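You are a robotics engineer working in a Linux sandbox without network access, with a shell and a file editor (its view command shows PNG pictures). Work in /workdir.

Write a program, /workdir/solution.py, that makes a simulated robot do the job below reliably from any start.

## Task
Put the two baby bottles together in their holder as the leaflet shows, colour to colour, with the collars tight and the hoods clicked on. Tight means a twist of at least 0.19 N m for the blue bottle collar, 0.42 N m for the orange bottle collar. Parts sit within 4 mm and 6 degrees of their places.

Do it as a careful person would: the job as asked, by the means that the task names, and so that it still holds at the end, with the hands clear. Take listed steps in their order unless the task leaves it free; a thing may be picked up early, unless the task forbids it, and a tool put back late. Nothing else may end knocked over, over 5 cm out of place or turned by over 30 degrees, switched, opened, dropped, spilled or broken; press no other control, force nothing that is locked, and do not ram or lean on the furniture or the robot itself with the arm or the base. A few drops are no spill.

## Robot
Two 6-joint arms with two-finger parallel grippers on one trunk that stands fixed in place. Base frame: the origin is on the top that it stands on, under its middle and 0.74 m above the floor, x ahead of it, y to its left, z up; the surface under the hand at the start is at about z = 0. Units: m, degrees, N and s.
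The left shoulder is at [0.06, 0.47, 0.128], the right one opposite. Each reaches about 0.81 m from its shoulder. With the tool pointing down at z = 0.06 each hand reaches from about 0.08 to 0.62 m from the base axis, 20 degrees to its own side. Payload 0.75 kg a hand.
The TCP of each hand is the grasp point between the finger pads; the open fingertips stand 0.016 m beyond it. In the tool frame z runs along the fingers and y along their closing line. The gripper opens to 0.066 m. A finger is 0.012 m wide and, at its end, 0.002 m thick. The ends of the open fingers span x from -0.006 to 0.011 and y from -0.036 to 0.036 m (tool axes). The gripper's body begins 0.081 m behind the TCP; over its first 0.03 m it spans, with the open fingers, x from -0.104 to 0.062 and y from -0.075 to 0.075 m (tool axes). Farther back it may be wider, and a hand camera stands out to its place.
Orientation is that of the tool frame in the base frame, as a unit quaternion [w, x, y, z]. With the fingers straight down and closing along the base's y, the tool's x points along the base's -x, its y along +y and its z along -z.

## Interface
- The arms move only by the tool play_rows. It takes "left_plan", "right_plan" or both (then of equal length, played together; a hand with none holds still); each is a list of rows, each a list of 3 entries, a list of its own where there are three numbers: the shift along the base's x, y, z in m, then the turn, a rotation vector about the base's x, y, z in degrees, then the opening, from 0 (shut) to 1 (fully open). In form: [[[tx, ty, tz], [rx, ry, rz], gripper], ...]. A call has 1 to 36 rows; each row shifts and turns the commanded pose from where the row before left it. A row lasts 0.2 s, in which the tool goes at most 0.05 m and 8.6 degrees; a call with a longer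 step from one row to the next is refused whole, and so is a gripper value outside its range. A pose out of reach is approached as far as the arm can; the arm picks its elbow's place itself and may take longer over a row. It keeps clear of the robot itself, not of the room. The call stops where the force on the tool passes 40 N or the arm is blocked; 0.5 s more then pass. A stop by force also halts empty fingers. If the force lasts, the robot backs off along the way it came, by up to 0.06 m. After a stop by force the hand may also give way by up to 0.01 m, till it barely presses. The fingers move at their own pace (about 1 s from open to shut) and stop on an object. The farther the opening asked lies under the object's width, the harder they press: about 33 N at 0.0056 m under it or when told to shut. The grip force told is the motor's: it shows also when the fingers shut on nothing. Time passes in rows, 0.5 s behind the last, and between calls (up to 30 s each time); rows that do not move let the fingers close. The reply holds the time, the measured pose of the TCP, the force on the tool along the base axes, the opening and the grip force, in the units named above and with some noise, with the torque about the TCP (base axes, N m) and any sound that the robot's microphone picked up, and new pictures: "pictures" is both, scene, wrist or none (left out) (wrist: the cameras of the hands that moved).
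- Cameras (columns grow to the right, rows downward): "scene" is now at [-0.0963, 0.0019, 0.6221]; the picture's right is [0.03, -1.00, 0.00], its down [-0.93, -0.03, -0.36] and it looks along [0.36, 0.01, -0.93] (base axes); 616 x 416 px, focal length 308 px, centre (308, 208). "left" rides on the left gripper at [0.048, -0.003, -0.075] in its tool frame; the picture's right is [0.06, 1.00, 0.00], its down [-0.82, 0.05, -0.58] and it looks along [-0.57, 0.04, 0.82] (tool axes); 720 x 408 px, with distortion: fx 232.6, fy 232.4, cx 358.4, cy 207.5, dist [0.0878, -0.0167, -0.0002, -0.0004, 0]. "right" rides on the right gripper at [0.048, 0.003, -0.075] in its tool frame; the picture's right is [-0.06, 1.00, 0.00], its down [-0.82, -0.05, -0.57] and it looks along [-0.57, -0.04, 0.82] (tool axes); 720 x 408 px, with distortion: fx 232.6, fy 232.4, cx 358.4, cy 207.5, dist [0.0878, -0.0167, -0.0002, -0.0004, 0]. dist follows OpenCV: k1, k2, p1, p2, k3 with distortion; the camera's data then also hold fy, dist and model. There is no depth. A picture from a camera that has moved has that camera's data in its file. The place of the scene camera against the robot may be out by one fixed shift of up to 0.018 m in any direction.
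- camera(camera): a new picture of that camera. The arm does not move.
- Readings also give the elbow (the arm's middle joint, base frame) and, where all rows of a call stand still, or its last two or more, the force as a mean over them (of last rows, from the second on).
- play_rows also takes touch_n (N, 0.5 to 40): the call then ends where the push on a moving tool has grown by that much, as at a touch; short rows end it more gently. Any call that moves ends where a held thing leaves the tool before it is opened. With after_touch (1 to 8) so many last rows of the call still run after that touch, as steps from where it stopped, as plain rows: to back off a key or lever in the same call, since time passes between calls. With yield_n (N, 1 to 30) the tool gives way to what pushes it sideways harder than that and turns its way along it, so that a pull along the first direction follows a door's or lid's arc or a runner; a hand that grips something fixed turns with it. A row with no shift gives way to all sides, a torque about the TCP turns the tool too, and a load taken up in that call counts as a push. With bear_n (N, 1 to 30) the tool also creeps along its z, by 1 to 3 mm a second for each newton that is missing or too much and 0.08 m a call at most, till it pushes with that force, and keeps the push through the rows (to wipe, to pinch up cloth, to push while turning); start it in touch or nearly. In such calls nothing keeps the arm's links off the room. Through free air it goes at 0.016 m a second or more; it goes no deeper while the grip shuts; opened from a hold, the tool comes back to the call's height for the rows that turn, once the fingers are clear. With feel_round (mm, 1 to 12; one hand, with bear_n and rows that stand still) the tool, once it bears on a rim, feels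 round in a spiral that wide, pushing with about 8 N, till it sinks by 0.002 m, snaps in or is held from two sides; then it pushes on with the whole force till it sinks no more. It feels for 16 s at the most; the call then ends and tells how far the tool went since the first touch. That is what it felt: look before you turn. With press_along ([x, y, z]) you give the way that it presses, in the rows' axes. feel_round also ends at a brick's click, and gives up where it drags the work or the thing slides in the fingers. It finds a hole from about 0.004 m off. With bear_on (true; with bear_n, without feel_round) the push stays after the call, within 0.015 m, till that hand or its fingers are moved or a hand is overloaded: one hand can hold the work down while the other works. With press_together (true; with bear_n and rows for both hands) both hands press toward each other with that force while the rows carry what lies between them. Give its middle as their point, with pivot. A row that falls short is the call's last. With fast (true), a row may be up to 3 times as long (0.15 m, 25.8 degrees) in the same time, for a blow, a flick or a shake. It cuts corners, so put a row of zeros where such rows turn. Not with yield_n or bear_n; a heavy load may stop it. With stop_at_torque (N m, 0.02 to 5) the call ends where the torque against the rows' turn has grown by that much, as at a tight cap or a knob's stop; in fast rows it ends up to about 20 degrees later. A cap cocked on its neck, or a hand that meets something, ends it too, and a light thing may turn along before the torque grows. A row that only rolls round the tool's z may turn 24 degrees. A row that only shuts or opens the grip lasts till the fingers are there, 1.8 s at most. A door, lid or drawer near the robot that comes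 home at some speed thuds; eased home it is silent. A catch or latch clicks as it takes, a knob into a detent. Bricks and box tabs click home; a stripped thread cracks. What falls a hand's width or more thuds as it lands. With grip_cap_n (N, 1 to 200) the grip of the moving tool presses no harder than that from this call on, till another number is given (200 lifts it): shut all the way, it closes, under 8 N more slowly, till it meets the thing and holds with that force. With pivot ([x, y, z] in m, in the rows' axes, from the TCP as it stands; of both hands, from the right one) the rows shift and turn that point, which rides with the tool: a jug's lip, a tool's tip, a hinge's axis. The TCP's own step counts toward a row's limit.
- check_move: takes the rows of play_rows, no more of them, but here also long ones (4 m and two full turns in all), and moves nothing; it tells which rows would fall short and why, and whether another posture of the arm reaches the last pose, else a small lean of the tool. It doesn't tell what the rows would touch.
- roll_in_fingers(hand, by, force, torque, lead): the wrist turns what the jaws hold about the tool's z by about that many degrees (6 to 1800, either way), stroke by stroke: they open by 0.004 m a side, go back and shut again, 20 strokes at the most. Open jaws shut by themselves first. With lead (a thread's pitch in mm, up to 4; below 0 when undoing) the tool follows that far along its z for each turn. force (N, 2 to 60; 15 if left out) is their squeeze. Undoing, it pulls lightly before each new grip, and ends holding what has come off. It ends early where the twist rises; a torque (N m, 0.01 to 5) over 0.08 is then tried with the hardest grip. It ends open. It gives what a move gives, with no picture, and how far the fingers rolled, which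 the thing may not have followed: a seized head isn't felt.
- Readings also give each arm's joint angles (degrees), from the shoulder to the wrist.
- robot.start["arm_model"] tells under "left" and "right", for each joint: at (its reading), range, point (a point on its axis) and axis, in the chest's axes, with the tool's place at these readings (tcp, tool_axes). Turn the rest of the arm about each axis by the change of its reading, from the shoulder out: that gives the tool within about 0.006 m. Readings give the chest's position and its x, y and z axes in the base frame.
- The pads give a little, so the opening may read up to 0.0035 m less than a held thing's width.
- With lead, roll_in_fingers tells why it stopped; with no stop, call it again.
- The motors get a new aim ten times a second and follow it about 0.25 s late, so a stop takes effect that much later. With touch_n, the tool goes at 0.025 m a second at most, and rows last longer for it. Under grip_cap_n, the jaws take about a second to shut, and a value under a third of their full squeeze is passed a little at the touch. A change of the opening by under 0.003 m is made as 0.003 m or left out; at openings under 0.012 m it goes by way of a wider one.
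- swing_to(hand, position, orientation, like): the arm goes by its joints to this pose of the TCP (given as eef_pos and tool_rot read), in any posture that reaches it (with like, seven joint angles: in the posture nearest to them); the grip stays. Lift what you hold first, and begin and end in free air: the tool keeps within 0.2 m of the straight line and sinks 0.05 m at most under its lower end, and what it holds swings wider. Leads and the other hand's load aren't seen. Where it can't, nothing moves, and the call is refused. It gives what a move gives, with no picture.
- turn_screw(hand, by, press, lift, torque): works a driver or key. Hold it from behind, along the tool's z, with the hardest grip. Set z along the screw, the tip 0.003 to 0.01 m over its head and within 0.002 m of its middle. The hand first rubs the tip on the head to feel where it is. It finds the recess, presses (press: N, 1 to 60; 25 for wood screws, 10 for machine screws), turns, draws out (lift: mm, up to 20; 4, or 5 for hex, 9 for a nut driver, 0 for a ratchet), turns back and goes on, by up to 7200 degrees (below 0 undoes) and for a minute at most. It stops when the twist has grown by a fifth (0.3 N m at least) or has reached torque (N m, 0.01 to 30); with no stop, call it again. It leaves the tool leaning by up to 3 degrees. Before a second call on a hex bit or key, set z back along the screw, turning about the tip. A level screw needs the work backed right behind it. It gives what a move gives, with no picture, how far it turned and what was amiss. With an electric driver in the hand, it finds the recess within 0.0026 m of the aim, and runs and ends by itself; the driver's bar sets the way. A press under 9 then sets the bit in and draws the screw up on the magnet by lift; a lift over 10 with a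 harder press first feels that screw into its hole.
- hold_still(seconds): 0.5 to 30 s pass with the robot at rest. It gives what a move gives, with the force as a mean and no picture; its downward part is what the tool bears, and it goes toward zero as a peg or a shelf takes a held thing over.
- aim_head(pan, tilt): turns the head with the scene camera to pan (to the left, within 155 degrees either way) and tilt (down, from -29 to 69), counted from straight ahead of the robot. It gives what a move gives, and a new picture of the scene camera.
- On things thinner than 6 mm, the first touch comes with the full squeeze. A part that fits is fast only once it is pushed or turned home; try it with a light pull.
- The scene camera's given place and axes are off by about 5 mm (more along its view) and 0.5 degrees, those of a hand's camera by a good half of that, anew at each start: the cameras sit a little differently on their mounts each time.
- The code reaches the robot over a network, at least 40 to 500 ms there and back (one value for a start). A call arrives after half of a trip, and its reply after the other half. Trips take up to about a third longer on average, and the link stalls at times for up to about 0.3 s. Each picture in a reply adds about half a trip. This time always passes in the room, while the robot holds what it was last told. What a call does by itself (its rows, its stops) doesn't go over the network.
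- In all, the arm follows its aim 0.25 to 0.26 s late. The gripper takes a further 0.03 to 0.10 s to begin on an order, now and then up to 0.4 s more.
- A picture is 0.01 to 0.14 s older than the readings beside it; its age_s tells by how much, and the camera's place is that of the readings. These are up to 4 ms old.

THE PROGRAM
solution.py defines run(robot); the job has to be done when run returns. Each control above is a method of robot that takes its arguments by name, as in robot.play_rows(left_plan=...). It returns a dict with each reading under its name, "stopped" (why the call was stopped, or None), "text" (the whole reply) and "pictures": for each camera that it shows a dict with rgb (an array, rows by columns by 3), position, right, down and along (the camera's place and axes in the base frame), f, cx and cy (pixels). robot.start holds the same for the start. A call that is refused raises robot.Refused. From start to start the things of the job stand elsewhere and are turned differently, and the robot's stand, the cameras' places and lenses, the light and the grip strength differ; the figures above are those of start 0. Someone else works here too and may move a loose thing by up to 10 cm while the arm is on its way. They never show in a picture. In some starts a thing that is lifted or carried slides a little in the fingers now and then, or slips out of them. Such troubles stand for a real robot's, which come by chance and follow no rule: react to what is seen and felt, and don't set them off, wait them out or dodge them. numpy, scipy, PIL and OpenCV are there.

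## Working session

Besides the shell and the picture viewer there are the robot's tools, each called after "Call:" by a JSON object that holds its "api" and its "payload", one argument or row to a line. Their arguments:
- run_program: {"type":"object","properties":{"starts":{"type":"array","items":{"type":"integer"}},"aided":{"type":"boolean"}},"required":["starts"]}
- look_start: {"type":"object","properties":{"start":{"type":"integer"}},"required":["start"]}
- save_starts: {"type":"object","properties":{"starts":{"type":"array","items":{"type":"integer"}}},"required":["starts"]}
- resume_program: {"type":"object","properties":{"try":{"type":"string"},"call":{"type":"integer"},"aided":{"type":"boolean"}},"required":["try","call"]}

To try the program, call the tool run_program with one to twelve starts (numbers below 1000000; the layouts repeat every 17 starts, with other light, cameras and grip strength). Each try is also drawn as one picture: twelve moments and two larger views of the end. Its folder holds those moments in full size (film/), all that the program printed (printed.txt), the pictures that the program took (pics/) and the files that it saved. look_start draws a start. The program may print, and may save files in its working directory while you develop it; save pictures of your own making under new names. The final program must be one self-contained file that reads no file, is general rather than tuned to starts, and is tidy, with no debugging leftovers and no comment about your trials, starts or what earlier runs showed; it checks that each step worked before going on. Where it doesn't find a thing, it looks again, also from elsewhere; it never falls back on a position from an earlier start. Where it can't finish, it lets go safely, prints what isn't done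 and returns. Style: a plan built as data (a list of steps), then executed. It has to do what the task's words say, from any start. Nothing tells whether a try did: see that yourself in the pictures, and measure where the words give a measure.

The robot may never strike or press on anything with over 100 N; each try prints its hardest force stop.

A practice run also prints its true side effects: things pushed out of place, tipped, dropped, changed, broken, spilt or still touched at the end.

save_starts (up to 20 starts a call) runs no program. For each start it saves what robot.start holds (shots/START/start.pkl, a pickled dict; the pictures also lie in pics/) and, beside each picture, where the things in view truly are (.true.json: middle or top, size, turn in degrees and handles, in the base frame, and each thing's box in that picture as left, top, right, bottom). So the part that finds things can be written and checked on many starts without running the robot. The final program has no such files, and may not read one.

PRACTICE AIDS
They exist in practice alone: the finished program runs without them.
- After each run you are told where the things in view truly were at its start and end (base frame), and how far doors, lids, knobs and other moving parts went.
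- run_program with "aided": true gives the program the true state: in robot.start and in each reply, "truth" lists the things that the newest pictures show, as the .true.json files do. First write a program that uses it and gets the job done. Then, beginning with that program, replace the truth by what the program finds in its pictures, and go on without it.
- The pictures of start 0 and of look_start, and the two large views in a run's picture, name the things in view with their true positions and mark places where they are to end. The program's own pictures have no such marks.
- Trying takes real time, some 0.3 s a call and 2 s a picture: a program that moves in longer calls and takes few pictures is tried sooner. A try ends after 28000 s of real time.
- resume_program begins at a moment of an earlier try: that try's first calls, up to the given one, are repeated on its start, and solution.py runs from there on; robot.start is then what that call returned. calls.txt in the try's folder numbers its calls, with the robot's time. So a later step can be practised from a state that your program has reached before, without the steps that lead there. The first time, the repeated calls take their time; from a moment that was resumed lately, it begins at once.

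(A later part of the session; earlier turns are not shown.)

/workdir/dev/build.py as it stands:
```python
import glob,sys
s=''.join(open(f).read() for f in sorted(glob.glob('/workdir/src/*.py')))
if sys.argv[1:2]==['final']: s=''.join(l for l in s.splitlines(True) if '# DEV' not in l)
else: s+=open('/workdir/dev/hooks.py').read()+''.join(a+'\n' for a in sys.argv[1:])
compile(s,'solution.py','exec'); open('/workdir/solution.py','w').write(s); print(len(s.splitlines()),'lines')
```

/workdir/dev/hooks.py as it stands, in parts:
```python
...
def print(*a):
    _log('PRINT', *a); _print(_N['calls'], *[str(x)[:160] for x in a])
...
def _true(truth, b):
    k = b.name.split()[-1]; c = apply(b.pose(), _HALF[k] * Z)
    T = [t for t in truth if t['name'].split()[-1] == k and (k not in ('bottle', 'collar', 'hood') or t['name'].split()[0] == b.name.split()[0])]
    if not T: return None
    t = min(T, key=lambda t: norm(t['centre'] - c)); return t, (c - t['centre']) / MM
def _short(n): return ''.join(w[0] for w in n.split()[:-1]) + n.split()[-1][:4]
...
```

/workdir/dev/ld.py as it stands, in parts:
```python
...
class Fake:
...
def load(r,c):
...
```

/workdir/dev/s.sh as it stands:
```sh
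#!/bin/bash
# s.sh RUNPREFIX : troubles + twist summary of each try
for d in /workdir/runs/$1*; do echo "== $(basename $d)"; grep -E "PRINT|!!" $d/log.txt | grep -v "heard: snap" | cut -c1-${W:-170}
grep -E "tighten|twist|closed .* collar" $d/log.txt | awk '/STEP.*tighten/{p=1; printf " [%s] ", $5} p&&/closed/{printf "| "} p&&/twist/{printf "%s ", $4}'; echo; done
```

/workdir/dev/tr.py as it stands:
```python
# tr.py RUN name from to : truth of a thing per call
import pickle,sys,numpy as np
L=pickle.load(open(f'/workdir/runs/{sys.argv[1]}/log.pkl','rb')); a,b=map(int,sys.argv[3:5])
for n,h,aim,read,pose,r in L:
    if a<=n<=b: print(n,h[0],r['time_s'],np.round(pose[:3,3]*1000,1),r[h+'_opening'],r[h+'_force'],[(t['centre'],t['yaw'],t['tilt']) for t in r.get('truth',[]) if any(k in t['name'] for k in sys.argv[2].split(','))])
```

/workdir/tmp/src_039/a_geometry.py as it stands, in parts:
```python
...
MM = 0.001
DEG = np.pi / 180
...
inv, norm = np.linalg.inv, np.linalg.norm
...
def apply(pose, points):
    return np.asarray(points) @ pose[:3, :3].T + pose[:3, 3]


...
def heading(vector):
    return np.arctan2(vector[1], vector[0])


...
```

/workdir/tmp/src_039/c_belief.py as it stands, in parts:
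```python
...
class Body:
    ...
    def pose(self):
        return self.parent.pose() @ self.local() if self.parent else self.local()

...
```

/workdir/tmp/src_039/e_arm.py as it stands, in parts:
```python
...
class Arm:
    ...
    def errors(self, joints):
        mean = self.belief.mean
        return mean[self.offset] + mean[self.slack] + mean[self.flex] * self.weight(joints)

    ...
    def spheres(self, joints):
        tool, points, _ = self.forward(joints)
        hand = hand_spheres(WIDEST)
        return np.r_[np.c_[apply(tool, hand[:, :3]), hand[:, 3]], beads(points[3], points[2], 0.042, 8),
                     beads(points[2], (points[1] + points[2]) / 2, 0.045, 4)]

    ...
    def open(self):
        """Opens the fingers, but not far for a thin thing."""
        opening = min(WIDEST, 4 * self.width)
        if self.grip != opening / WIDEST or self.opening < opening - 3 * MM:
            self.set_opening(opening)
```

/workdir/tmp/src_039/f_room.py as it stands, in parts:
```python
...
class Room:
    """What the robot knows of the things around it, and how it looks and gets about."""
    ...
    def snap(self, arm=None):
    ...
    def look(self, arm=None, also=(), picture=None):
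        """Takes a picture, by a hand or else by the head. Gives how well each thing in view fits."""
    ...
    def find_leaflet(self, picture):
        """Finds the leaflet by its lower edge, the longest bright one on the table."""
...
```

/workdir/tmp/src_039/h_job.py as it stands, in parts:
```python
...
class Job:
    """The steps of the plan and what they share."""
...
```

Call:
{"api": "save_starts", "payload": {
  "starts": [300,301,302,303,304,305,306,307,308,309,310,311,312,313,314,315,316,317,318,319]
}}

```text
shots/300: start.pkl, pics/000_scene.true.json, pics/000_right.true.json, pics/000_left.true.json
shots/301: start.pkl, pics/000_scene.true.json, pics/000_right.true.json, pics/000_left.true.json
shots/302: start.pkl, pics/000_scene.true.json, pics/000_right.true.json, pics/000_left.true.json
shots/303: start.pkl, pics/000_scene.true.json, pics/000_right.true.json, pics/000_left.true.json
shots/304: start.pkl, pics/000_scene.true.json, pics/000_right.true.json, pics/000_left.true.json
shots/305: start.pkl, pics/000_scene.true.json, pics/000_right.true.json, pics/000_left.true.json
shots/306: start.pkl, pics/000_scene.true.json, pics/000_right.true.json, pics/000_left.true.json
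shots/307: start.pkl, pics/000_scene.true.json, pics/000_right.true.json, pics/000_left.true.json
shots/308: start.pkl, pics/000_scene.true.json, pics/000_right.true.json, pics/000_left.true.json
shots/309: start.pkl, pics/000_scene.true.json, pics/000_right.true.json, pics/000_left.true.json
shots/310: start.pkl, pics/000_scene.true.json, pics/000_right.true.json, pics/000_left.true.json
shots/311: start.pkl, pics/000_scene.true.json, pics/000_right.true.json, pics/000_left.true.json
shots/312: start.pkl, pics/000_scene.true.json, pics/000_right.true.json, pics/000_left.true.json
shots/313: start.pkl, pics/000_scene.true.json, pics/000_right.true.json, pics/000_left.true.json
shots/314: start.pkl, pics/000_scene.true.json, pics/000_right.true.json, pics/000_left.true.json
shots/315: start.pkl, pics/000_scene.true.json, pics/000_right.true.json, pics/000_left.true.json
shots/316: start.pkl, pics/000_scene.true.json, pics/000_right.true.json, pics/000_left.true.json
shots/317: start.pkl, pics/000_scene.true.json, pics/000_right.true.json, pics/000_left.true.json
shots/318: start.pkl, pics/000_scene.true.json, pics/000_right.true.json, pics/000_left.true.json
shots/319: start.pkl, pics/000_scene.true.json, pics/000_right.true.json, pics/000_left.true.json
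```

Call:
{"api": "save_starts", "payload": {
  "starts": [320,321,322,323,324,325,326,327,328,329,330,331,332,333,334,335,336,337,338,339]
}}

```text
shots/320: start.pkl, pics/000_scene.true.json, pics/000_right.true.json, pics/000_left.true.json
shots/321: start.pkl, pics/000_scene.true.json, pics/000_right.true.json, pics/000_left.true.json
shots/322: start.pkl, pics/000_scene.true.json, pics/000_right.true.json, pics/000_left.true.json
shots/323: start.pkl, pics/000_scene.true.json, pics/000_right.true.json, pics/000_left.true.json
shots/324: start.pkl, pics/000_scene.true.json, pics/000_right.true.json, pics/000_left.true.json
shots/325: start.pkl, pics/000_scene.true.json, pics/000_right.true.json, pics/000_left.true.json
shots/326: start.pkl, pics/000_scene.true.json, pics/000_right.true.json, pics/000_left.true.json
shots/327: start.pkl, pics/000_scene.true.json, pics/000_right.true.json, pics/000_left.true.json
shots/328: start.pkl, pics/000_scene.true.json, pics/000_right.true.json, pics/000_left.true.json
shots/329: start.pkl, pics/000_scene.true.json, pics/000_right.true.json, pics/000_left.true.json
shots/330: start.pkl, pics/000_scene.true.json, pics/000_right.true.json, pics/000_left.true.json
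shots/331: start.pkl, pics/000_scene.true.json, pics/000_right.true.json, pics/000_left.true.json
shots/332: start.pkl, pics/000_scene.true.json, pics/000_right.true.json, pics/000_left.true.json
shots/333: start.pkl, pics/000_scene.true.json, pics/000_right.true.json, pics/000_left.true.json
shots/334: start.pkl, pics/000_scene.true.json, pics/000_right.true.json, pics/000_left.true.json
shots/335: start.pkl, pics/000_scene.true.json, pics/000_right.true.json, pics/000_left.true.json
shots/336: start.pkl, pics/000_scene.true.json, pics/000_right.true.json, pics/000_left.true.json
shots/337: start.pkl, pics/000_scene.true.json, pics/000_right.true.json, pics/000_left.true.json
shots/338: start.pkl, pics/000_scene.true.json, pics/000_right.true.json, pics/000_left.true.json
shots/339: start.pkl, pics/000_scene.true.json, pics/000_right.true.json, pics/000_left.true.json
```

Call:
{"api": "save_starts", "payload": {
  "starts": [340,341,342,343,344,345,346,347,348,349,350,351,352,353,354,355,356,357,358,359]
}}

```text
shots/340: start.pkl, pics/000_scene.true.json, pics/000_right.true.json, pics/000_left.true.json
shots/341: start.pkl, pics/000_scene.true.json, pics/000_right.true.json, pics/000_left.true.json
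shots/342: start.pkl, pics/000_scene.true.json, pics/000_right.true.json, pics/000_left.true.json
shots/343: start.pkl, pics/000_scene.true.json, pics/000_right.true.json, pics/000_left.true.json
shots/344: start.pkl, pics/000_scene.true.json, pics/000_right.true.json, pics/000_left.true.json
shots/345: start.pkl, pics/000_scene.true.json, pics/000_right.true.json, pics/000_left.true.json
shots/346: start.pkl, pics/000_scene.true.json, pics/000_right.true.json, pics/000_left.true.json
shots/347: start.pkl, pics/000_scene.true.json, pics/000_right.true.json, pics/000_left.true.json
shots/348: start.pkl, pics/000_scene.true.json, pics/000_right.true.json, pics/000_left.true.json
shots/349: start.pkl, pics/000_scene.true.json, pics/000_right.true.json, pics/000_left.true.json
shots/350: start.pkl, pics/000_scene.true.json, pics/000_right.true.json, pics/000_left.true.json
shots/351: start.pkl, pics/000_scene.true.json, pics/000_right.true.json, pics/000_left.true.json
shots/352: start.pkl, pics/000_scene.true.json, pics/000_right.true.json, pics/000_left.true.json
shots/353: start.pkl, pics/000_scene.true.json, pics/000_right.true.json, pics/000_left.true.json
shots/354: start.pkl, pics/000_scene.true.json, pics/000_right.true.json, pics/000_left.true.json
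shots/355: start.pkl, pics/000_scene.true.json, pics/000_right.true.json, pics/000_left.true.json
shots/356: start.pkl, pics/000_scene.true.json, pics/000_right.true.json, pics/000_left.true.json
shots/357: start.pkl, pics/000_scene.true.json, pics/000_right.true.json, pics/000_left.true.json
shots/358: start.pkl, pics/000_scene.true.json, pics/000_right.true.json, pics/000_left.true.json
shots/359: start.pkl, pics/000_scene.true.json, pics/000_right.true.json, pics/000_left.true.json
```

Call:
{"api": "save_starts", "payload": {
  "starts": [360,361,362,363,364,365,366,367,368,369,370,371,372,373,374,375,376,377,378,379]
}}

```text
shots/360: start.pkl, pics/000_scene.true.json, pics/000_right.true.json, pics/000_left.true.json
shots/361: start.pkl, pics/000_scene.true.json, pics/000_right.true.json, pics/000_left.true.json
shots/362: start.pkl, pics/000_scene.true.json, pics/000_right.true.json, pics/000_left.true.json
shots/363: start.pkl, pics/000_scene.true.json, pics/000_right.true.json, pics/000_left.true.json
shots/364: start.pkl, pics/000_scene.true.json, pics/000_right.true.json, pics/000_left.true.json
shots/365: start.pkl, pics/000_scene.true.json, pics/000_right.true.json, pics/000_left.true.json
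shots/366: start.pkl, pics/000_scene.true.json, pics/000_right.true.json, pics/000_left.true.json
shots/367: start.pkl, pics/000_scene.true.json, pics/000_right.true.json, pics/000_left.true.json
shots/368: start.pkl, pics/000_scene.true.json, pics/000_right.true.json, pics/000_left.true.json
shots/369: start.pkl, pics/000_scene.true.json, pics/000_right.true.json, pics/000_left.true.json
shots/370: start.pkl, pics/000_scene.true.json, pics/000_right.true.json, pics/000_left.true.json
shots/371: start.pkl, pics/000_scene.true.json, pics/000_right.true.json, pics/000_left.true.json
shots/372: start.pkl, pics/000_scene.true.json, pics/000_right.true.json, pics/000_left.true.json
shots/373: start.pkl, pics/000_scene.true.json, pics/000_right.true.json, pics/000_left.true.json
shots/374: start.pkl, pics/000_scene.true.json, pics/000_right.true.json, pics/000_left.true.json
shots/375: start.pkl, pics/000_scene.true.json, pics/000_right.true.json, pics/000_left.true.json
shots/376: start.pkl, pics/000_scene.true.json, pics/000_right.true.json, pics/000_left.true.json
shots/377: start.pkl, pics/000_scene.true.json, pics/000_right.true.json, pics/000_left.true.json
shots/378: start.pkl, pics/000_scene.true.json, pics/000_right.true.json, pics/000_left.true.json
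shots/379: start.pkl, pics/000_scene.true.json, pics/000_right.true.json, pics/000_left.true.json
```

```bash
cd /workdir && export OMP_NUM_THREADS=1 OPENBLAS_NUM_THREADS=1 && head -c 500 shots/300/pics/000_scene.true.json; echo; cat > tmp/e15.py <<'EOF'
exec(open('dev/ld.py').read())
import json
_log=lambda *a:None
Room.report=lambda *a:None
R={}
for s in range(300+int(sys.argv[1]),380,2):
    rb=Fake(); rb.start=pickle.load(open(f'shots/{s}/start.pkl','rb')); rb.reply=rb.start; job=Job(rb); st={}
    for cam in ('scene','left','right'):
        rgb=np.float32(rb.start['pictures'][cam]['rgb']); some=rgb[::4,::4].reshape(-1,3); grey=some[(some.mean(1)>70)&(np.ptp(some,axis=1)<0.25*some.max(1))]
        cast=np.median(grey/grey.mean(1,keepdims=True),0); g=rgb.mean(2)
        st[cam]=(np.percentile(grey.mean(1),35),cast[0]/cast[2],cast[1],(rgb.max(2)>248).mean(),np.median(abs(g-cv2.blur(g,(5,5)))),len(grey)/len(some))
    pic=job.room.snap(); job.room.find_leaflet(pic); fits=job.room.look(picture=pic)
    T=json.load(open(f'shots/{s}/pics/000_scene.true.json')); T=T if isinstance(T,list) else T['things']
    bad=[]
    for b in job.things.values():
        if b.name=='mug': continue
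        if not b.known: bad.append('-'+_short(b.name)); continue
        t=_true(T,b)
        if t and norm(t[1])>35: bad.append('!'+_short(b.name))
    R[s]=(st,bad,round(job.room.leaflet.score))
pickle.dump(R,open(f'tmp/li{sys.argv[1]}.pkl','wb'))
EOF
(timeout 570 python3 tmp/e15.py 0 & timeout 570 python3 tmp/e15.py 1; wait); python3 - <<'EOF'
import pickle,numpy as np
R={**pickle.load(open('/workdir/tmp/li0.pkl','rb')),**pickle.load(open('/workdir/tmp/li1.pkl','rb'))}
for i,n in enumerate(['table','R/B','G','clip','noise','greyshare']):
    v=sorted((round(float(R[s][0][c][i]),2),s,c[0]) for s in R for c in R[s][0]); print(n,v[:4],v[len(v)//2][0],v[-4:])
print('leaflet',sorted((R[s][2],s) for s in R)[:8])
for l in range(17): print(l,[(s,*R[s][1]) for s in sorted(R) if s%17==l and R[s][1]])
EOF
```

```text
{"time_s": 0.0, "things": [{"name": "bottle holder", "centre": [0.178, 0.141, 0.015], "size": [0.23, 0.085, 0.03], "yaw": -77.0, "tilt": 0, "foot_top_z": [0.0, 0.03], "box": [201, 190, 290, 239]}, {"name": "blue baby bottle", "centre": [0.019, 0.143, 0.058], "size": [0.054, 0.054, 0.115], "yaw": -141.0, "tilt": 0, "foot_top_z": [0.0, 0.115], "box": [219, 254, 253, 285]}, {"name": "bottle teat", "centre": [-0.003, 0.281, 0.021], "size": [0.038, 0.038, 0.041], "yaw": 168.0, "tilt": 0, "foot_top_z"
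table [(94.0, 340, 's'), (99.33, 369, 'l'), (102.67, 350, 'l'), (103.33, 352, 's')] 133.33 [(162.33, 328, 's'), (162.67, 375, 'r'), (165.0, 313, 'r'), (179.0, 378, 'r')]
R/B [(0.86, 371, 'r'), (0.87, 325, 'r'), (0.88, 333, 's'), (0.89, 325, 'l')] 1.07 [(1.24, 329, 's'), (1.24, 375, 's'), (1.28, 340, 's'), (1.29, 367, 'r')]
G [(0.98, 335, 'r'), (0.99, 315, 's'), (0.99, 325, 'r'), (0.99, 328, 'l')] 1.01 [(1.03, 366, 's'), (1.03, 367, 'l'), (1.03, 373, 'r'), (1.04, 333, 's')]
clip [(0.0, 300, 'l'), (0.0, 300, 'r'), (0.0, 302, 'l'), (0.0, 302, 'r')] 0.0 [(0.09, 378, 'r'), (0.11, 308, 'r'), (0.11, 313, 'r'), (0.22, 375, 'r')]
noise [(0.51, 331, 'l'), (0.52, 378, 'r'), (0.53, 331, 'r'), (0.53, 337, 'l')] 1.13 [(2.15, 357, 's'), (2.23, 304, 's'), (2.23, 313, 's'), (2.28, 305, 's')]
greyshare [(0.32, 340, 's'), (0.45, 350, 's'), (0.45, 367, 'r'), (0.46, 329, 's')] 0.63 [(0.71, 357, 'l'), (0.72, 330, 'l'), (0.72, 372, 'r'), (0.73, 304, 'r')]
leaflet [(70, 309), (70, 312), (70, 324), (70, 341), (71, 307), (71, 313), (71, 317), (71, 343)]
0 []
1 []
2 [(308, '-bbott', '-obott'), (342, '-obott')]
3 []
4 []
5 [(328, '-bbott')]
6 []
7 []
8 [(314, '-obott'), (348, '!obott'), (365, '-obott')]
9 [(315, '-obott'), (332, '-obott'), (349, '-obott'), (366, '-bbott', '-obott')]
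10 []
11 [(317, '-bbott')]
12 []
13 [(302, '!hring')]
14 [(303, '-oteat'), (320, '-oteat'), (337, '-oteat'), (354, '-oteat'), (371, '-oteat')]
15 []
16 [(322, '-bbott')]
```

```bash
cd /workdir && python3 dev/build.py && rm -rf tmp/src_040 && cp -r src tmp/src_040; df -h /workdir | tail -1
```

```text
2152 lines
/dev/vda        252G   18G   64G  23% /
```

Call:
{"api": "run_program", "payload": {
  "starts": [340,375,378,367,371,325,348,302,308,366,313,369],
  "aided": true
}}

```text
start 340: the program ran to its end; ended at 1198 s after 561 calls; force stops 0; side effects: none; picture: runs/044_start340/film.png
truly, at the start (base frame, m): bottle holder middle [0.133, -0.049, 0.015], turned -91.0 degrees; blue baby bottle middle [0.117, 0.133, 0.058], turned 179.0 degrees; bottle teat middle [0.097, 0.241, 0.021], turned 99.0 degrees; orange baby bottle middle [0.24, -0.238, 0.058], turned 61.0 degrees; bottle teat middle [0.014, -0.147, 0.021], turned 0.0 degrees; orange handle ring middle [0.157, -0.336, 0.025], turned -180.0 degrees; blue bottle collar middle [0.245, -0.15, 0.009], turned -111.0 degrees; blue bottle hood middle [0.247, 0.182, 0.022], turned 15.0 degrees; orange bottle collar middle [0.151, 0.319, 0.009], turned -113.0 degrees; orange bottle hood middle [-0.003, -0.253, 0.022], turned 128.0 degrees; leaflet middle [0.405, -0.119, 0.133], turned -88.0 degrees; mug middle [0.48, 0.47, 0.048], turned -50.0 degrees
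truly, at the end (base frame, m): bottle holder middle [0.134, -0.05, 0.015], turned -92.0 degrees; blue baby bottle middle [0.135, 0.01, 0.064], turned 104.0 degrees; orange baby bottle middle [0.133, -0.11, 0.064], turned 87.0 degrees; bottle teat middle [0.133, -0.11, 0.137], turned -32.0 degrees; orange handle ring middle [0.133, -0.11, 0.085], turned -92.0 degrees; blue bottle collar middle [0.135, 0.01, 0.119], turned -159.0 degrees; blue bottle hood middle [0.135, 0.01, 0.143], turned 2.0 degrees; orange bottle collar middle [0.133, -0.11, 0.118], turned 95.0 degrees; orange bottle hood middle [0.133, -0.11, 0.143], turned 98.0 degrees; mug middle [0.48, 0.47, 0.048], turned -50.0 degrees; leaflet middle [0.408, -0.115, 0.133], turned -87.0 degrees
561 Both bottles are put together.
561 pics 128 real 1638 cpu 99

start 375: the program ran to its end; ended at 1213 s after 558 calls; force stops 0; side effects: none; picture: runs/044_start375/film.png
truly, at the start (base frame, m): bottle holder middle [0.188, -0.098, 0.015], turned -89.0 degrees; blue baby bottle middle [0.07, 0.126, 0.058], turned 123.0 degrees; bottle teat middle [0.064, 0.237, 0.021], turned -154.0 degrees; orange baby bottle middle [0.309, -0.204, 0.058], turned -161.0 degrees; bottle teat middle [0.075, -0.242, 0.021], turned -31.0 degrees; orange handle ring middle [0.246, -0.494, 0.025], turned 132.0 degrees; blue bottle collar middle [0.119, -0.329, 0.009], turned -84.0 degrees; blue bottle hood middle [0.208, 0.282, 0.022], turned 79.0 degrees; orange bottle collar middle [0.296, 0.14, 0.009], turned -34.0 degrees; orange bottle hood middle [0.333, -0.29, 0.022], turned -177.0 degrees; leaflet middle [0.487, -0.166, 0.133], turned -92.0 degrees
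truly, at the end (base frame, m): bottle holder middle [0.187, -0.098, 0.015], turned -89.0 degrees; blue baby bottle middle [0.186, -0.039, 0.064], turned 74.0 degrees; orange baby bottle middle [0.188, -0.157, 0.064], turned -145.0 degrees; bottle teat middle [0.188, -0.156, 0.137], turned -66.0 degrees; orange handle ring middle [0.187, -0.156, 0.085], turned -89.0 degrees; blue bottle collar middle [0.186, -0.039, 0.119], turned -165.0 degrees; blue bottle hood middle [0.186, -0.039, 0.143], turned 49.0 degrees; orange bottle collar middle [0.188, -0.157, 0.118], turned -37.0 degrees; orange bottle hood middle [0.188, -0.157, 0.143], turned -148.0 degrees; mug middle [0.53, 0.42, 0.048], turned -50.0 degrees; leaflet middle [0.487, -0.166, 0.133], turned -92.0 degrees
558 Both bottles are put together.
558 pics 128 real 1710 cpu 101

start 378: the program ran to its end; ended at 1290 s after 570 calls; force stops 0; side effects: none; picture: runs/044_start378/film.png
truly, at the start (base frame, m): bottle holder middle [0.185, 0.138, 0.015], turned -86.0 degrees; blue baby bottle middle [0.292, -0.033, 0.058], turned 179.0 degrees; bottle teat middle [0.209, 0.512, 0.021], turned -112.0 degrees; orange baby bottle middle [0.15, -0.247, 0.058], turned -159.0 degrees; bottle teat middle [0.091, -0.006, 0.021], turned -169.0 degrees; orange handle ring middle [-0.011, -0.218, 0.025], turned -105.0 degrees; blue bottle collar middle [0.272, -0.197, 0.009], turned 49.0 degrees; blue bottle hood middle [0.295, 0.242, 0.022], turned 37.0 degrees; orange bottle collar middle [0.286, 0.354, 0.009], turned -19.0 degrees; orange bottle hood middle [0.085, -0.118, 0.022], turned -115.0 degrees; leaflet middle [0.491, 0.051, 0.133], turned -96.0 degrees; mug middle [0.53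, 0.62, 0.048], turned -50.0 degrees
truly, at the end (base frame, m): bottle holder middle [0.186, 0.139, 0.015], turned -87.0 degrees; blue baby bottle middle [0.183, 0.2, 0.064], turned 97.0 degrees; orange baby bottle middle [0.189, 0.08, 0.064], turned -157.0 degrees; orange handle ring middle [0.189, 0.08, 0.085], turned -87.0 degrees; blue bottle collar middle [0.183, 0.2, 0.119], turned -15.0 degrees; blue bottle hood middle [0.183, 0.2, 0.143], turned 2.0 degrees; orange bottle collar middle [0.189, 0.08, 0.118], turned -65.0 degrees; orange bottle hood middle [0.189, 0.08, 0.143], turned -97.0 degrees; mug middle [0.53, 0.62, 0.048], turned -50.0 degrees
570 Both bottles are put together.
570 pics 134 real 1821 cpu 98

start 367: the program ran to its end; ended at 1252 s after 545 calls; force stops 0; side effects: none; picture: runs/044_start367/film.png
truly, at the start (base frame, m): bottle holder middle [0.207, 0.062, 0.015], turned -61.0 degrees; blue baby bottle middle [0.219, 0.228, 0.058], turned 94.0 degrees; bottle teat middle [0.191, 0.414, 0.021], turned -1.0 degrees; orange baby bottle middle [0.145, -0.191, 0.058], turned 81.0 degrees; bottle teat middle [0.061, -0.134, 0.021], turned 95.0 degrees; orange handle ring middle [0.29, -0.245, 0.025], turned 51.0 degrees; blue bottle collar middle [0.116, -0.345, 0.009], turned 56.0 degrees; blue bottle hood middle [0.06, 0.276, 0.022], turned -122.0 degrees; orange bottle collar middle [0.047, 0.093, 0.009], turned 56.0 degrees; orange bottle hood middle [-0.045, -0.226, 0.022], turned 168.0 degrees; leaflet middle [0.441, 0.045, 0.133], turned -90.0 degrees; mug middle [0.48, 0.57, 0.048], turned -50.0 degrees
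truly, at the end (base frame, m): bottle holder middle [0.207, 0.061, 0.015], turned -60.0 degrees; blue baby bottle middle [0.177, 0.112, 0.064], turned 18.0 degrees; orange baby bottle middle [0.237, 0.009, 0.064], turned 78.0 degrees; orange handle ring middle [0.236, 0.009, 0.085], turned 119.0 degrees; blue bottle collar middle [0.177, 0.112, 0.119], turned 174.0 degrees; blue bottle hood middle [0.177, 0.112, 0.143], turned -108.0 degrees; orange bottle collar middle [0.237, 0.009, 0.118], turned 71.0 degrees; orange bottle hood middle [0.237, 0.009, 0.143], turned 121.0 degrees; mug middle [0.48, 0.57, 0.048], turned -50.0 degrees; leaflet middle [0.441, 0.045, 0.133], turned -90.0 degrees
545 Both bottles are put together.
545 pics 120 real 1777 cpu 91

start 371: the program ran to its end; ended at 1200 s after 559 calls; force stops 0; side effects: none; picture: runs/044_start371/film.png
truly, at the start (base frame, m): bottle holder middle [0.172, -0.001, 0.015], turned -99.0 degrees; blue baby bottle middle [0.239, 0.184, 0.058], turned -174.0 degrees; bottle teat middle [0.316, 0.221, 0.021], turned 4.0 degrees; orange baby bottle middle [0.291, -0.165, 0.058], turned 78.0 degrees; bottle teat middle [0.092, -0.331, 0.021], turned -75.0 degrees; orange handle ring middle [0.321, -0.286, 0.025], turned 41.0 degrees; blue bottle collar middle [0.004, -0.229, 0.009], turned 26.0 degrees; blue bottle hood middle [0.226, 0.314, 0.022], turned -100.0 degrees; orange bottle collar middle [0.015, 0.19, 0.009], turned -159.0 degrees; orange bottle hood middle [0.213, -0.302, 0.022], turned -180.0 degrees; leaflet middle [0.487, 0.016, 0.133], turned -84.0 degrees
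truly, at the end (base frame, m): bottle holder middle [0.173, -0.002, 0.015], turned -99.0 degrees; blue baby bottle middle [0.184, 0.056, 0.064], turned 146.0 degrees; orange baby bottle middle [0.163, -0.062, 0.064], turned 100.0 degrees; bottle teat middle [0.163, -0.062, 0.137], turned -72.0 degrees; orange handle ring middle [0.162, -0.062, 0.085], turned 80.0 degrees; blue bottle collar middle [0.184, 0.056, 0.119], turned -30.0 degrees; blue bottle hood middle [0.184, 0.056, 0.143], turned -124.0 degrees; orange bottle collar middle [0.163, -0.062, 0.118], turned -146.0 degrees; orange bottle hood middle [0.163, -0.062, 0.143], turned -141.0 degrees; mug middle [0.53, 0.52, 0.048], turned -50.0 degrees
122 Trying to fit the blue teat: the blue teat has moved
559 Both bottles are put together.
559 pics 130 real 1719 cpu 99

start 325: the program ran to its end; ended at 1362 s after 574 calls; force stops 0; side effects: none; picture: runs/044_start325/film.png
truly, at the start (base frame, m): bottle holder middle [0.158, 0.047, 0.015], turned 99.0 degrees; blue baby bottle middle [0.024, 0.12, 0.058], turned 76.0 degrees; bottle teat middle [0.276, 0.097, 0.021], turned -133.0 degrees; orange baby bottle middle [0.041, -0.168, 0.058], turned 0.0 degrees; bottle teat middle [0.238, -0.211, 0.021], turned -121.0 degrees; orange handle ring middle [0.43, -0.283, 0.025], turned 179.0 degrees; blue bottle collar middle [-0.007, -0.322, 0.009], turned -41.0 degrees; blue bottle hood middle [0.212, 0.222, 0.022], turned -106.0 degrees; orange bottle collar middle [0.272, 0.332, 0.009], turned 72.0 degrees; orange bottle hood middle [0.123, -0.337, 0.022], turned -132.0 degrees; leaflet middle [0.461, 0.058, 0.133], turned -93.0 degrees
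truly, at the end (base frame, m): bottle holder middle [0.158, 0.047, 0.015], turned 99.0 degrees; blue baby bottle middle [0.149, 0.105, 0.064], turned 15.0 degrees; orange baby bottle middle [0.167, -0.013, 0.064], turned -7.0 degrees; orange handle ring middle [0.167, -0.013, 0.085], turned -81.0 degrees; blue bottle collar middle [0.149, 0.105, 0.119], turned -26.0 degrees; blue bottle hood middle [0.149, 0.105, 0.143], turned -129.0 degrees; orange bottle collar middle [0.167, -0.013, 0.118], turned 24.0 degrees; orange bottle hood middle [0.167, -0.013, 0.143], turned -48.0 degrees; mug middle [0.53, 0.52, 0.048], turned -50.0 degrees; leaflet middle [0.461, 0.058, 0.133], turned -93.0 degrees
192 Trying to fit the blue collar: the blue collar cannot be put down in this grip
574 Both bottles are put together.
574 pics 128 real 1792 cpu 97

start 348: the program ran to its end; ended at 1303 s after 565 calls; force stops 0; side effects: none; picture: runs/044_start348/film.png
truly, at the start (base frame, m): bottle holder middle [0.244, 0.06, 0.015], turned -91.0 degrees; blue baby bottle middle [0.018, 0.302, 0.058], turned -157.0 degrees; bottle teat middle [0.167, 0.327, 0.021], turned -69.0 degrees; orange baby bottle middle [0.033, -0.164, 0.058], turned -59.0 degrees; bottle teat middle [0.124, -0.018, 0.021], turned 62.0 degrees; orange handle ring middle [0.348, -0.267, 0.025], turned -139.0 degrees; blue bottle collar middle [0.033, -0.273, 0.009], turned -34.0 degrees; blue bottle hood middle [0.037, 0.199, 0.022], turned -162.0 degrees; orange bottle collar middle [0.271, 0.392, 0.009], turned 169.0 degrees; orange bottle hood middle [0.131, -0.299, 0.022], turned 171.0 degrees; mug middle [0.53, 0.62, 0.048], turned -50.0 degrees; leaflet middle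 [0.454, 0.094, 0.133], turned -84.0 degrees
truly, at the end (base frame, m): bottle holder middle [0.245, 0.06, 0.015], turned -91.0 degrees; blue baby bottle middle [0.247, 0.119, 0.064], turned 173.0 degrees; orange baby bottle middle [0.244, 0.0, 0.064], turned -75.0 degrees; orange handle ring middle [0.244, 0.0, 0.085], turned -92.0 degrees; blue bottle collar middle [0.247, 0.119, 0.119], turned 10.0 degrees; blue bottle hood middle [0.247, 0.119, 0.143], turned -132.0 degrees; orange bottle collar middle [0.244, 0.0, 0.118], turned 107.0 degrees; orange bottle hood middle [0.244, 0.0, 0.143], turned -176.0 degrees; mug middle [0.53, 0.62, 0.048], turned -50.0 degrees; leaflet middle [0.454, 0.094, 0.133], turned -84.0 degrees
565 Both bottles are put together.
565 pics 128 real 1783 cpu 94

start 302: the program ran to its end; ended at 1106 s after 520 calls; force stops 0; side effects: none; picture: runs/044_start302/film.png
truly, at the start (base frame, m): bottle holder middle [0.188, 0.126, 0.015], turned -101.0 degrees; blue baby bottle middle [0.282, 0.323, 0.058], turned 164.0 degrees; bottle teat middle [0.251, 0.477, 0.021], turned -114.0 degrees; orange baby bottle middle [0.267, -0.058, 0.058], turned -155.0 degrees; bottle teat middle [0.306, 0.134, 0.021], turned 98.0 degrees; orange handle ring middle [0.342, -0.216, 0.025], turned 3.0 degrees; blue bottle collar middle [0.164, -0.179, 0.009], turned 27.0 degrees; blue bottle hood middle [0.172, 0.328, 0.022], turned 149.0 degrees; orange bottle collar middle [0.043, 0.133, 0.009], turned 94.0 degrees; orange bottle hood middle [0.156, -0.308, 0.022], turned -149.0 degrees; leaflet middle [0.47, 0.151, 0.133], turned -85.0 degrees; mug middle [0.53, 0.62, 0.048], turned -50.0 degrees
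truly, at the end (base frame, m): bottle holder middle [0.188, 0.128, 0.015], turned -101.0 degrees; blue baby bottle middle [0.201, 0.188, 0.064], turned 40.0 degrees; orange baby bottle middle [0.177, 0.07, 0.064], turned -137.0 degrees; orange handle ring middle [0.177, 0.071, 0.085], turned 79.0 degrees; blue bottle collar middle [0.201, 0.188, 0.119], turned -48.0 degrees; blue bottle hood middle [0.201, 0.188, 0.143], turned 124.0 degrees; orange bottle collar middle [0.177, 0.07, 0.118], turned 116.0 degrees; orange bottle hood middle [0.177, 0.07, 0.143], turned -102.0 degrees; leaflet middle [0.47, 0.151, 0.133], turned -85.0 degrees; mug middle [0.53, 0.62, 0.048], turned -50.0 degrees
520 Both bottles are put together.
520 pics 121 real 1555 cpu 86

start 308: the program ran to its end; ended at 1334 s after 596 calls; force stops 0; side effects: none; picture: runs/044_start308/film.png
truly, at the start (base frame, m): bottle holder middle [0.158, 0.047, 0.015], turned 99.0 degrees; blue baby bottle middle [0.024, 0.12, 0.058], turned 76.0 degrees; bottle teat middle [0.276, 0.097, 0.021], turned -133.0 degrees; orange baby bottle middle [0.041, -0.168, 0.058], turned 0.0 degrees; bottle teat middle [0.238, -0.211, 0.021], turned -121.0 degrees; orange handle ring middle [0.43, -0.283, 0.025], turned 179.0 degrees; blue bottle collar middle [-0.007, -0.322, 0.009], turned -41.0 degrees; blue bottle hood middle [0.212, 0.222, 0.022], turned -106.0 degrees; orange bottle collar middle [0.272, 0.332, 0.009], turned 72.0 degrees; orange bottle hood middle [0.123, -0.337, 0.022], turned -132.0 degrees; leaflet middle [0.461, 0.058, 0.133], turned -93.0 degrees; mug middle [0.53, 0.52, 0.048], turned -50.0 degrees
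truly, at the end (base frame, m): bottle holder middle [0.158, 0.047, 0.015], turned 99.0 degrees; blue baby bottle middle [0.149, 0.106, 0.064], turned 16.0 degrees; orange baby bottle middle [0.166, -0.011, 0.064], turned -8.0 degrees; orange handle ring middle [0.166, -0.011, 0.085], turned -83.0 degrees; blue bottle collar middle [0.149, 0.106, 0.119], turned -27.0 degrees; blue bottle hood middle [0.149, 0.106, 0.143], turned -130.0 degrees; orange bottle collar middle [0.166, -0.011, 0.118], turned 20.0 degrees; orange bottle hood middle [0.166, -0.011, 0.143], turned -48.0 degrees; mug middle [0.53, 0.52, 0.048], turned -50.0 degrees; leaflet middle [0.461, 0.058, 0.133], turned -93.0 degrees
129 Trying to fit the blue teat: the blue teat has moved
209 Trying to fit the blue collar: the blue collar cannot be put down in this grip
596 Both bottles are put together.
596 pics 130 real 1789 cpu 95

start 366: the program ran to its end; ended at 1407 s after 658 calls; force stops 0; side effects: none; picture: runs/044_start366/film.png
truly, at the start (base frame, m): bottle holder middle [0.286, 0.189, 0.015], turned 75.0 degrees; blue baby bottle middle [0.153, 0.044, 0.058], turned -18.0 degrees; bottle teat middle [0.171, 0.226, 0.021], turned 68.0 degrees; orange baby bottle middle [0.0, -0.104, 0.058], turned -147.0 degrees; bottle teat middle [0.308, -0.166, 0.021], turned 43.0 degrees; orange handle ring middle [0.216, -0.392, 0.025], turned -32.0 degrees; blue bottle collar middle [0.214, -0.119, 0.009], turned 79.0 degrees; blue bottle hood middle [0.13, 0.331, 0.022], turned -143.0 degrees; orange bottle collar middle [0.064, 0.093, 0.009], turned 162.0 degrees; orange bottle hood middle [0.096, -0.266, 0.022], turned 133.0 degrees; leaflet middle [0.486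, 0.006, 0.133], turned -86.0 degrees; mug middle [0.53, 0.57, 0.048], turned -50.0 degrees
truly, at the end (base frame, m): bottle holder middle [0.284, 0.191, 0.015], turned 74.0 degrees; blue baby bottle middle [0.299, 0.249, 0.064], turned -143.0 degrees; orange baby bottle middle [0.269, 0.134, 0.064], turned 163.0 degrees; orange handle ring middle [0.27, 0.133, 0.085], turned 74.0 degrees; blue bottle collar middle [0.299, 0.249, 0.119], turned -46.0 degrees; blue bottle hood middle [0.299, 0.249, 0.143], turned -96.0 degrees; orange bottle collar middle [0.269, 0.134, 0.118], turned 166.0 degrees; orange bottle hood middle [0.269, 0.134, 0.143], turned 162.0 degrees; mug middle [0.53, 0.57, 0.048], turned -50.0 degrees
658 Both bottles are put together.
658 pics 144 real 2033 cpu 109

start 313: the program ran to its end; ended at 1201 s after 551 calls; force stops 0; side effects: none; picture: runs/044_start313/film.png
truly, at the start (base frame, m): bottle holder middle [0.164, 0.094, 0.015], turned -99.0 degrees; blue baby bottle middle [0.209, 0.482, 0.058], turned 166.0 degrees; bottle teat middle [0.165, 0.289, 0.021], turned 14.0 degrees; orange baby bottle middle [0.292, -0.058, 0.058], turned 18.0 degrees; bottle teat middle [0.006, -0.184, 0.021], turned -115.0 degrees; orange handle ring middle [0.108, -0.094, 0.025], turned 159.0 degrees; blue bottle collar middle [0.146, -0.188, 0.009], turned 20.0 degrees; blue bottle hood middle [0.302, 0.329, 0.022], turned 164.0 degrees; orange bottle collar middle [0.296, 0.078, 0.009], turned -179.0 degrees; orange bottle hood middle [0.037, -0.295, 0.022], turned -22.0 degrees; leaflet middle [0.461, 0.046, 0.133], turned -93.0 degrees
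truly, at the end (base frame, m): bottle holder middle [0.164, 0.094, 0.015], turned -100.0 degrees; blue baby bottle middle [0.174, 0.153, 0.064], turned 30.0 degrees; orange baby bottle middle [0.155, 0.035, 0.064], turned 43.0 degrees; orange handle ring middle [0.156, 0.036, 0.085], turned 80.0 degrees; blue bottle collar middle [0.174, 0.153, 0.119], turned -41.0 degrees; blue bottle hood middle [0.174, 0.153, 0.143], turned 124.0 degrees; orange bottle collar middle [0.155, 0.035, 0.118], turned 171.0 degrees; orange bottle hood middle [0.155, 0.035, 0.143], turned -66.0 degrees; mug middle [0.53, 0.62, 0.048], turned -50.0 degrees
96 Trying to fit the handle ring: the handle ring has moved
551 Both bottles are put together.
551 pics 123 real 1636 cpu 92

start 369: the program ran to its end; ended at 1226 s after 527 calls; force stops 0; side effects: none; picture: runs/044_start369/film.png
truly, at the start (base frame, m): bottle holder middle [0.243, 0.025, 0.015], turned 110.0 degrees; blue baby bottle middle [0.047, 0.275, 0.058], turned 137.0 degrees; bottle teat middle [0.06, 0.165, 0.021], turned -73.0 degrees; orange baby bottle middle [0.42, -0.332, 0.058], turned -110.0 degrees; bottle teat middle [0.063, -0.201, 0.021], turned 127.0 degrees; orange handle ring middle [0.265, -0.259, 0.025], turned 70.0 degrees; blue bottle collar middle [0.127, -0.296, 0.009], turned -52.0 degrees; blue bottle hood middle [0.114, 0.042, 0.022], turned 159.0 degrees; orange bottle collar middle [0.268, 0.206, 0.009], turned 148.0 degrees; orange bottle hood middle [0.211, -0.392, 0.022], turned -16.0 degrees; leaflet middle [0.492, 0.043, 0.133], turned -96.0 degrees
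truly, at the end (base frame, m): bottle holder middle [0.242, 0.024, 0.015], turned 109.0 degrees; blue baby bottle middle [0.223, 0.08, 0.064], turned 90.0 degrees; orange baby bottle middle [0.262, -0.033, 0.064], turned -60.0 degrees; orange handle ring middle [0.262, -0.032, 0.085], turned 110.0 degrees; blue bottle collar middle [0.223, 0.08, 0.119], turned -84.0 degrees; blue bottle hood middle [0.223, 0.08, 0.143], turned -150.0 degrees; orange bottle collar middle [0.262, -0.033, 0.118], turned 125.0 degrees; orange bottle hood middle [0.262, -0.033, 0.143], turned 16.0 degrees; mug middle [0.53, 0.52, 0.048], turned -50.0 degrees
527 Both bottles are put together.
527 pics 121 real 1638 cpu 92
```

```bash
cd /workdir && export OMP_NUM_THREADS=1 OPENBLAS_NUM_THREADS=1; python3 dev/tr.py 044_start340 leaflet 0 600 | awk '{k=$0; sub(/.*\[\(/,"",k); if (k!=p && k ~ /0.133/) {print q; print; p=k}; if (k ~ /0.133/) q=$0}' | cut -c1-150; grep -E "STEP" runs/044_start340/log.txt | cut -d' ' -f1,4-6 | tr '\n' ';'; echo; grep -E "Trying|offer|go " runs/044_start325/log.txt | awk '$1>=170 && $1<=260' | cut -c1-130; dev/s.sh 044 | cut -c1-200 | head -60
```

```text
0 l 0.0 [281.9 212.8 295.6] 0.0659 [0.3, -0.3, -0.7] [([0.405, -0.119, 0.133], -88.0, 0)]
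388 r 850.7 [ 300.4 -430.5  268.7] 0.0659 [5.1, 1.5, 2.2] [([0.405, -0.119, 0.133], -88.0, 0)]
389 r 855.3 [ 376.6 -250.5  181. ] 0.0659 [1.3, 1.5, 2.6] [([0.408, -0.115, 0.133], -87.0, 0)]
0 survey table pics;25 fit blue bottle;57 fit orange bottle;88 fit handle ring;118 fit blue teat;144 fit orange teat;172 fit blue collar;201 screw blue collar;235 fit orange collar;270 screw orange collar;316 align handle ring;344 tighten blue collar;380 tighten orange collar;427 align handle ring;461 fit blue hood;488 click blue hood;503 fit orange hood;532 click orange hood;546 review work pics;
171 go right [0.3, -0.43, 0.268] allowed 0 corners 2  ends 0.03102 0.1672
173 offer blue collar 1.733 right pitch 30 goal None 0
174 go right [-0.025, -0.319, 0.078] allowed 0 corners 2  ends 0.1677 0.04773
192 PRINT Trying to fit the blue collar: the blue collar cannot be put down in this grip
195 go right [0.281, -0.002, 0.052] allowed 0 corners 4  ends 0.04995 0.02571
207 go right [0.3, -0.43, 0.268] allowed 0 corners 2  ends 0.02781 0.1672
210 go left [0.131, 0.17, 0.219] allowed 0 corners 2  ends 0.1672 0.08254
213 go left [0.3, 0.43, 0.268] allowed 0 corners 2  ends 0.08076 0.1672
214 offer blue collar 0.01293 left pitch 0 goal None 0
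215 go left [0.283, -0.003, 0.079] allowed 0 corners 2  ends 0.1686 0.03854
225 go left [0.142, 0.143, 0.189] allowed 0 corners 4  ends 0.03607 0.01591
228 go left [0.148, 0.103, 0.189] allowed 0 corners 4  ends 0.01502 0.01797
243 go left [0.3, 0.43, 0.268] allowed 0 corners 4  ends 0.031 0.1672
245 go left [0.149, 0.108, 0.174] allowed 0 corners 4  ends 0.166 0.02335
== 044_start302
520 PRINT Both bottles are put together.
520 PRINT pics 121 real 1555 cpu 86
 [blue] | 0.36 0.38 0.3 0.41 0.52 0.71  [orange] | 0.66 0.79 0.83 
== 044_start308
129 PRINT Trying to fit the blue teat: the blue teat has moved
209 PRINT Trying to fit the blue collar: the blue collar cannot be put down in this grip
596 PRINT Both bottles are put together.
596 PRINT pics 130 real 1789 cpu 95
 [blue] | 0.38 0.44 0.37 0.51 0.46 0.42 0.46 0.45 0.62  [orange] | 0.58 0.73 0.81 0.77 
== 044_start313
96 PRINT Trying to fit the handle ring: the handle ring has moved
551 PRINT Both bottles are put together.
551 PRINT pics 123 real 1636 cpu 92
 [blue] | 0.38 0.5 0.66  [orange] | 0.64 0.73 0.73 0.8 
== 044_start325
192 PRINT Trying to fit the blue collar: the blue collar cannot be put down in this grip
574 PRINT Both bottles are put together.
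574 PRINT pics 128 real 1792 cpu 97
 [blue] | 0.4 0.29 0.51 0.43 0.41 0.38 0.58 0.55 0.54  [orange] | 0.68 0.8 0.73 0.81 
== 044_start340
561 PRINT Both bottles are put together.
561 PRINT pics 128 real 1638 cpu 99
 [blue] | 0.33 0.35 0.4 0.41 0.4 0.48 0.7  [orange] | 0.62 0.69 0.73 0.74 0.61 0.69 0.65 0.74 0.64 0.74 0.67 | 
== 044_start348
565 PRINT Both bottles are put together.
565 PRINT pics 128 real 1783 cpu 94
 [blue] | 0.43 0.42 0.45 0.42 0.43 0.45 0.57 0.44 0.71  [orange] | 0.58 0.59 0.56 0.57 0.7 0.74 0.69 0.76 0.75 0.66 0.82 | 
== 044_start366
658 PRINT Both bottles are put together.
658 PRINT pics 144 real 2033 cpu 109
 [blue] | 0.27 0.23 0.38 0.25 0.34 0.31 0.35 0.24 0.33 0.31 0.25 0.35 0.33 0.27 0.27 0.24 0.34 0.26 0.25 0.29 0.33 0.25 0.33 0.29 | 0.29 0.33 0.32 0.35 0.31 0.3 0.3 0.33 0.38 0.35 0.34 0.34 0.33 0.25 
== 044_start367
545 PRINT Both bottles are put together.
545 PRINT pics 120 real 1777 cpu 91
 [blue] | 0.43 0.4 0.36 0.5 0.43 0.39 0.64 0.63  [orange] | 0.37 0.53 0.63 0.69 0.73 0.81 
== 044_start369
527 PRINT Both bottles are put together.
527 PRINT pics 121 real 1638 cpu 92
 [blue] | 0.28 0.41 0.46 0.43 0.44 0.37 0.52 0.65  [orange] | 0.65 0.79 0.63 0.82 
== 044_start371
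122 PRINT Trying to fit the blue teat: the blue teat has moved
559 PRINT Both bottles are put together.
559 PRINT pics 130 real 1719 cpu 99
 [blue] | 0.34 0.39 0.39 0.4 0.38 0.42 0.58 0.66  [orange] | 0.48 0.6 0.65 0.7 0.64 0.65 0.63 0.66 0.73 0.79 0.73 | 
== 044_start375
558 PRINT Both bottles are put together.
558 PRINT pics 128 real 1710 cpu 101
 [blue] | 0.37 0.39 0.41 0.41 0.33 0.42 0.51 0.44 0.66  [orange] | 0.6 0.48 0.55 0.65 0.7 0.64 0.82 0.67 0.76 | 
== 044_start378
570 PRINT Both bottles are put together.
570 PRINT pics 134 real 1821 cpu 98
 [blue] | 0.37 0.36 0.37 0.37 0.76 0.76  [orange] | 0.5 0.54 0.54 0.53 0.54 0.56 0.76 0.62 0.68 0.63 0.64 0.49 0.66 0.71 | 
```

```bash
cd /workdir && export OMP_NUM_THREADS=1 OPENBLAS_NUM_THREADS=1 && grep -E "steadier|go |settle" runs/044_start340/log.txt | awk '$1>=380 && $1<=430' | cut -c1-140; cat > tmp/e16.py <<'EOF'
exec(open('dev/ld.py').read())
_log=lambda *a:None
# leaflet estimate against the truth
for d in sorted(glob.glob('runs/044*')+glob.glob('runs/034*')):
    cs=sorted(int(os.path.basename(f)[:-4]) for f in glob.glob(d+'/st/[0-9]*.pkl'))
    job,arm=load(d[5:],[c for c in cs if c>200][0])
    T=[t for c in cs[:6] for t in pickle.load(open(f'{d}/st/{c}.pkl','rb'))['truth'] or [] if t['name']=='leaflet'][0]
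    L=job.room.leaflet
    print(d[5:],((apply(L.pose(),L.shape.middle)-T['centre'])/MM).round(),round(heading(L.pose()[:,0])/DEG-90-T['yaw'],1),T['size'],'head',(job.room.belief.mean[job.room.head.at][:3]/MM).round())
EOF
python3 tmp/e16.py; rm -f tmp/m.png; ls runs/044_start340/st | grep -E '^(38|39).\.pkl' | tr '\n' ' '
```

```text
380 go left [0.3, 0.43, 0.268] allowed 6 corners 3 detour ends 0.02439 0.1672
383 go right [0.3, -0.43, 0.268] allowed 0 corners 4  ends 0.02917 0.1672
386 steadier 5.489 right 60 75 [20.0, -38.4, 90.0]
387 go right [0.125, -0.162, 0.085] allowed 6 corners 3 detour ends 0.167 0.01769
394   settle 2 calls [0.125, -0.156, 0.082] miss [0.0, -0.9, -0.4]
398   settle 2 calls [0.127, -0.117, 0.065] miss [0.2, -0.8, 0.2]
399 go left [0.126, -0.109, 0.166] allowed 0 corners 4  ends 0.1666 0.02063
404   settle 1 calls [0.126, -0.11, 0.139] miss [0.6, -0.4, -1.1]
407   settle 1 calls [0.126, -0.11, 0.131] miss [-0.1, 0.5, 0.5]
427 go left [0.3, 0.43, 0.268] allowed 0 corners 4  ends 0.02862 0.1672
429 go right [0.3, -0.43, 0.268] allowed 0 corners 4  ends 0.0135 0.1672
034_start121 [ 1. -0. -1.] -1.0 [0.42, 0.193, 0.265] head [ 1. 10.  3.]
034_start122 [ 3.  5. -1.] 0.0 [0.42, 0.193, 0.265] head [-6. -9. -6.]
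034_start130 [ 7.  0. -1.] 1.0 [0.42, 0.193, 0.265] head [-1. -9.  0.]
034_start131 [ 0.  4. -1.] 1.0 [0.42, 0.193, 0.265] head [  5.   8. -11.]
034_start132 [ 2. -5. -1.] 0.5 [0.42, 0.193, 0.265] head [ -1.  11. -10.]
034_start133 [-3.  5. -1.] -0.5 [0.42, 0.193, 0.265] head [10. -1.  3.]
034_start134 [-2.  1. -1.] 0.5 [0.42, 0.193, 0.265] head [ 7.  4. -9.]
034_start135 [-6. -7. -1.] 0.5 [0.42, 0.193, 0.265] head [-9.  7. -3.]
034_start136 [-3. -4. -1.] 0.5 [0.42, 0.193, 0.265] head [-14.  -1.   4.]
034_start137 [-0. -1. -1.] 0.0 [0.42, 0.193, 0.265] head [10. -1.  3.]
380.pkl 386.pkl 392.pkl 396.pkl Traceback (most recent call last):
  File "/workdir/tmp/e16.py", line 6, in <module>
    job,arm=load(d[5:],[c for c in cs if c>200][0])
                       ~~~~~~~~~~~~~~~~~~~~~~~~^^^
IndexError: list index out of range
```

```bash
cd /workdir && export OMP_NUM_THREADS=1 OPENBLAS_NUM_THREADS=1 && grep -E "^ *(38[6-9]|39[01])\b" runs/044_start340/calls.txt | cut -c1-260; cat > tmp/e17.py <<'EOF'
exec(open('dev/ld.py').read())
L=pickle.load(open('runs/044_start340/log.pkl','rb'))
job,_=load('044_start340',386); room=job.room; arm=job.arms[1]
print(apply(room.leaflet.pose(),room.leaflet.shape.middle), heading(room.leaflet.pose()[:,0])/DEG-90)
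J={}
for c,h,aim,read,pose,rep in L:
    if 385<=c<=392 and h=='right': print(c,np.degrees(read).round(1),pose[:3,3].round(3),rep['right_force']); J[c]=read+arm.errors(read)
tree=cKDTree(apply(room.leaflet.pose(),room.leaflet.shape.cloud))
def g(q):
    s=arm.spheres(q); d=tree.query(s[:,:3])[0]-s[:,3]; return int(d.min()/MM),int(d.argmin())
cs=sorted(J)
for a,b in zip(cs,cs[1:]): print(a,b,[g(q) for q in np.linspace(J[a],J[b],9)])
EOF
python3 tmp/e17.py
```

```text
386 846.3 s camera
387 848.0 s check_move
388 850.7 s swing_to
389 855.3 s play_rows
390 856.8 s swing_to
391 862.7 s play_rows
[ 0.4  -0.11  0.13] -87.0
385 [ 10.2 -21.2 103.7  -2.3  95.9   0.1] [ 0.3  -0.43  0.27] [3.2, 0.4, 0.2]
388 [ 10.2 -21.2 103.7  -2.3  96.    0.1] [ 0.3  -0.43  0.27] [5.1, 1.5, 2.2]
389 [ 37.3 -18.8 132.6 -13.7  15.4   1.8] [ 0.38 -0.25  0.18] [1.3, 1.5, 2.6]
390 [ 48.3 -17.7 144.2 -16.7 -17.9   0.9] [ 0.32 -0.17  0.18] [0.2, 2.6, 4.3]
391 [ 63.1   0.2 166.1 -30.8 -64.    7.5] [ 0.13 -0.16  0.08] [-1.4, 0.1, 2.3]
385 388 [(164, 14), (164, 14), (164, 14), (164, 14), (164, 14), (164, 14), (164, 14), (164, 14), (164, 14)]
388 389 [(164, 14), (142, 14), (115, 0), (88, 0), (68, 0), (50, 5), (28, 5), (22, 5), (23, 5)]
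389 390 [(23, 5), (25, 5), (28, 5), (32, 5), (38, 5), (44, 5), (51, 5), (59, 5), (67, 5)]
390 391 [(67, 5), (71, 5), (76, 5), (84, 5), (94, 5), (105, 7), (115, 8), (127, 8), (139, 8)]
```

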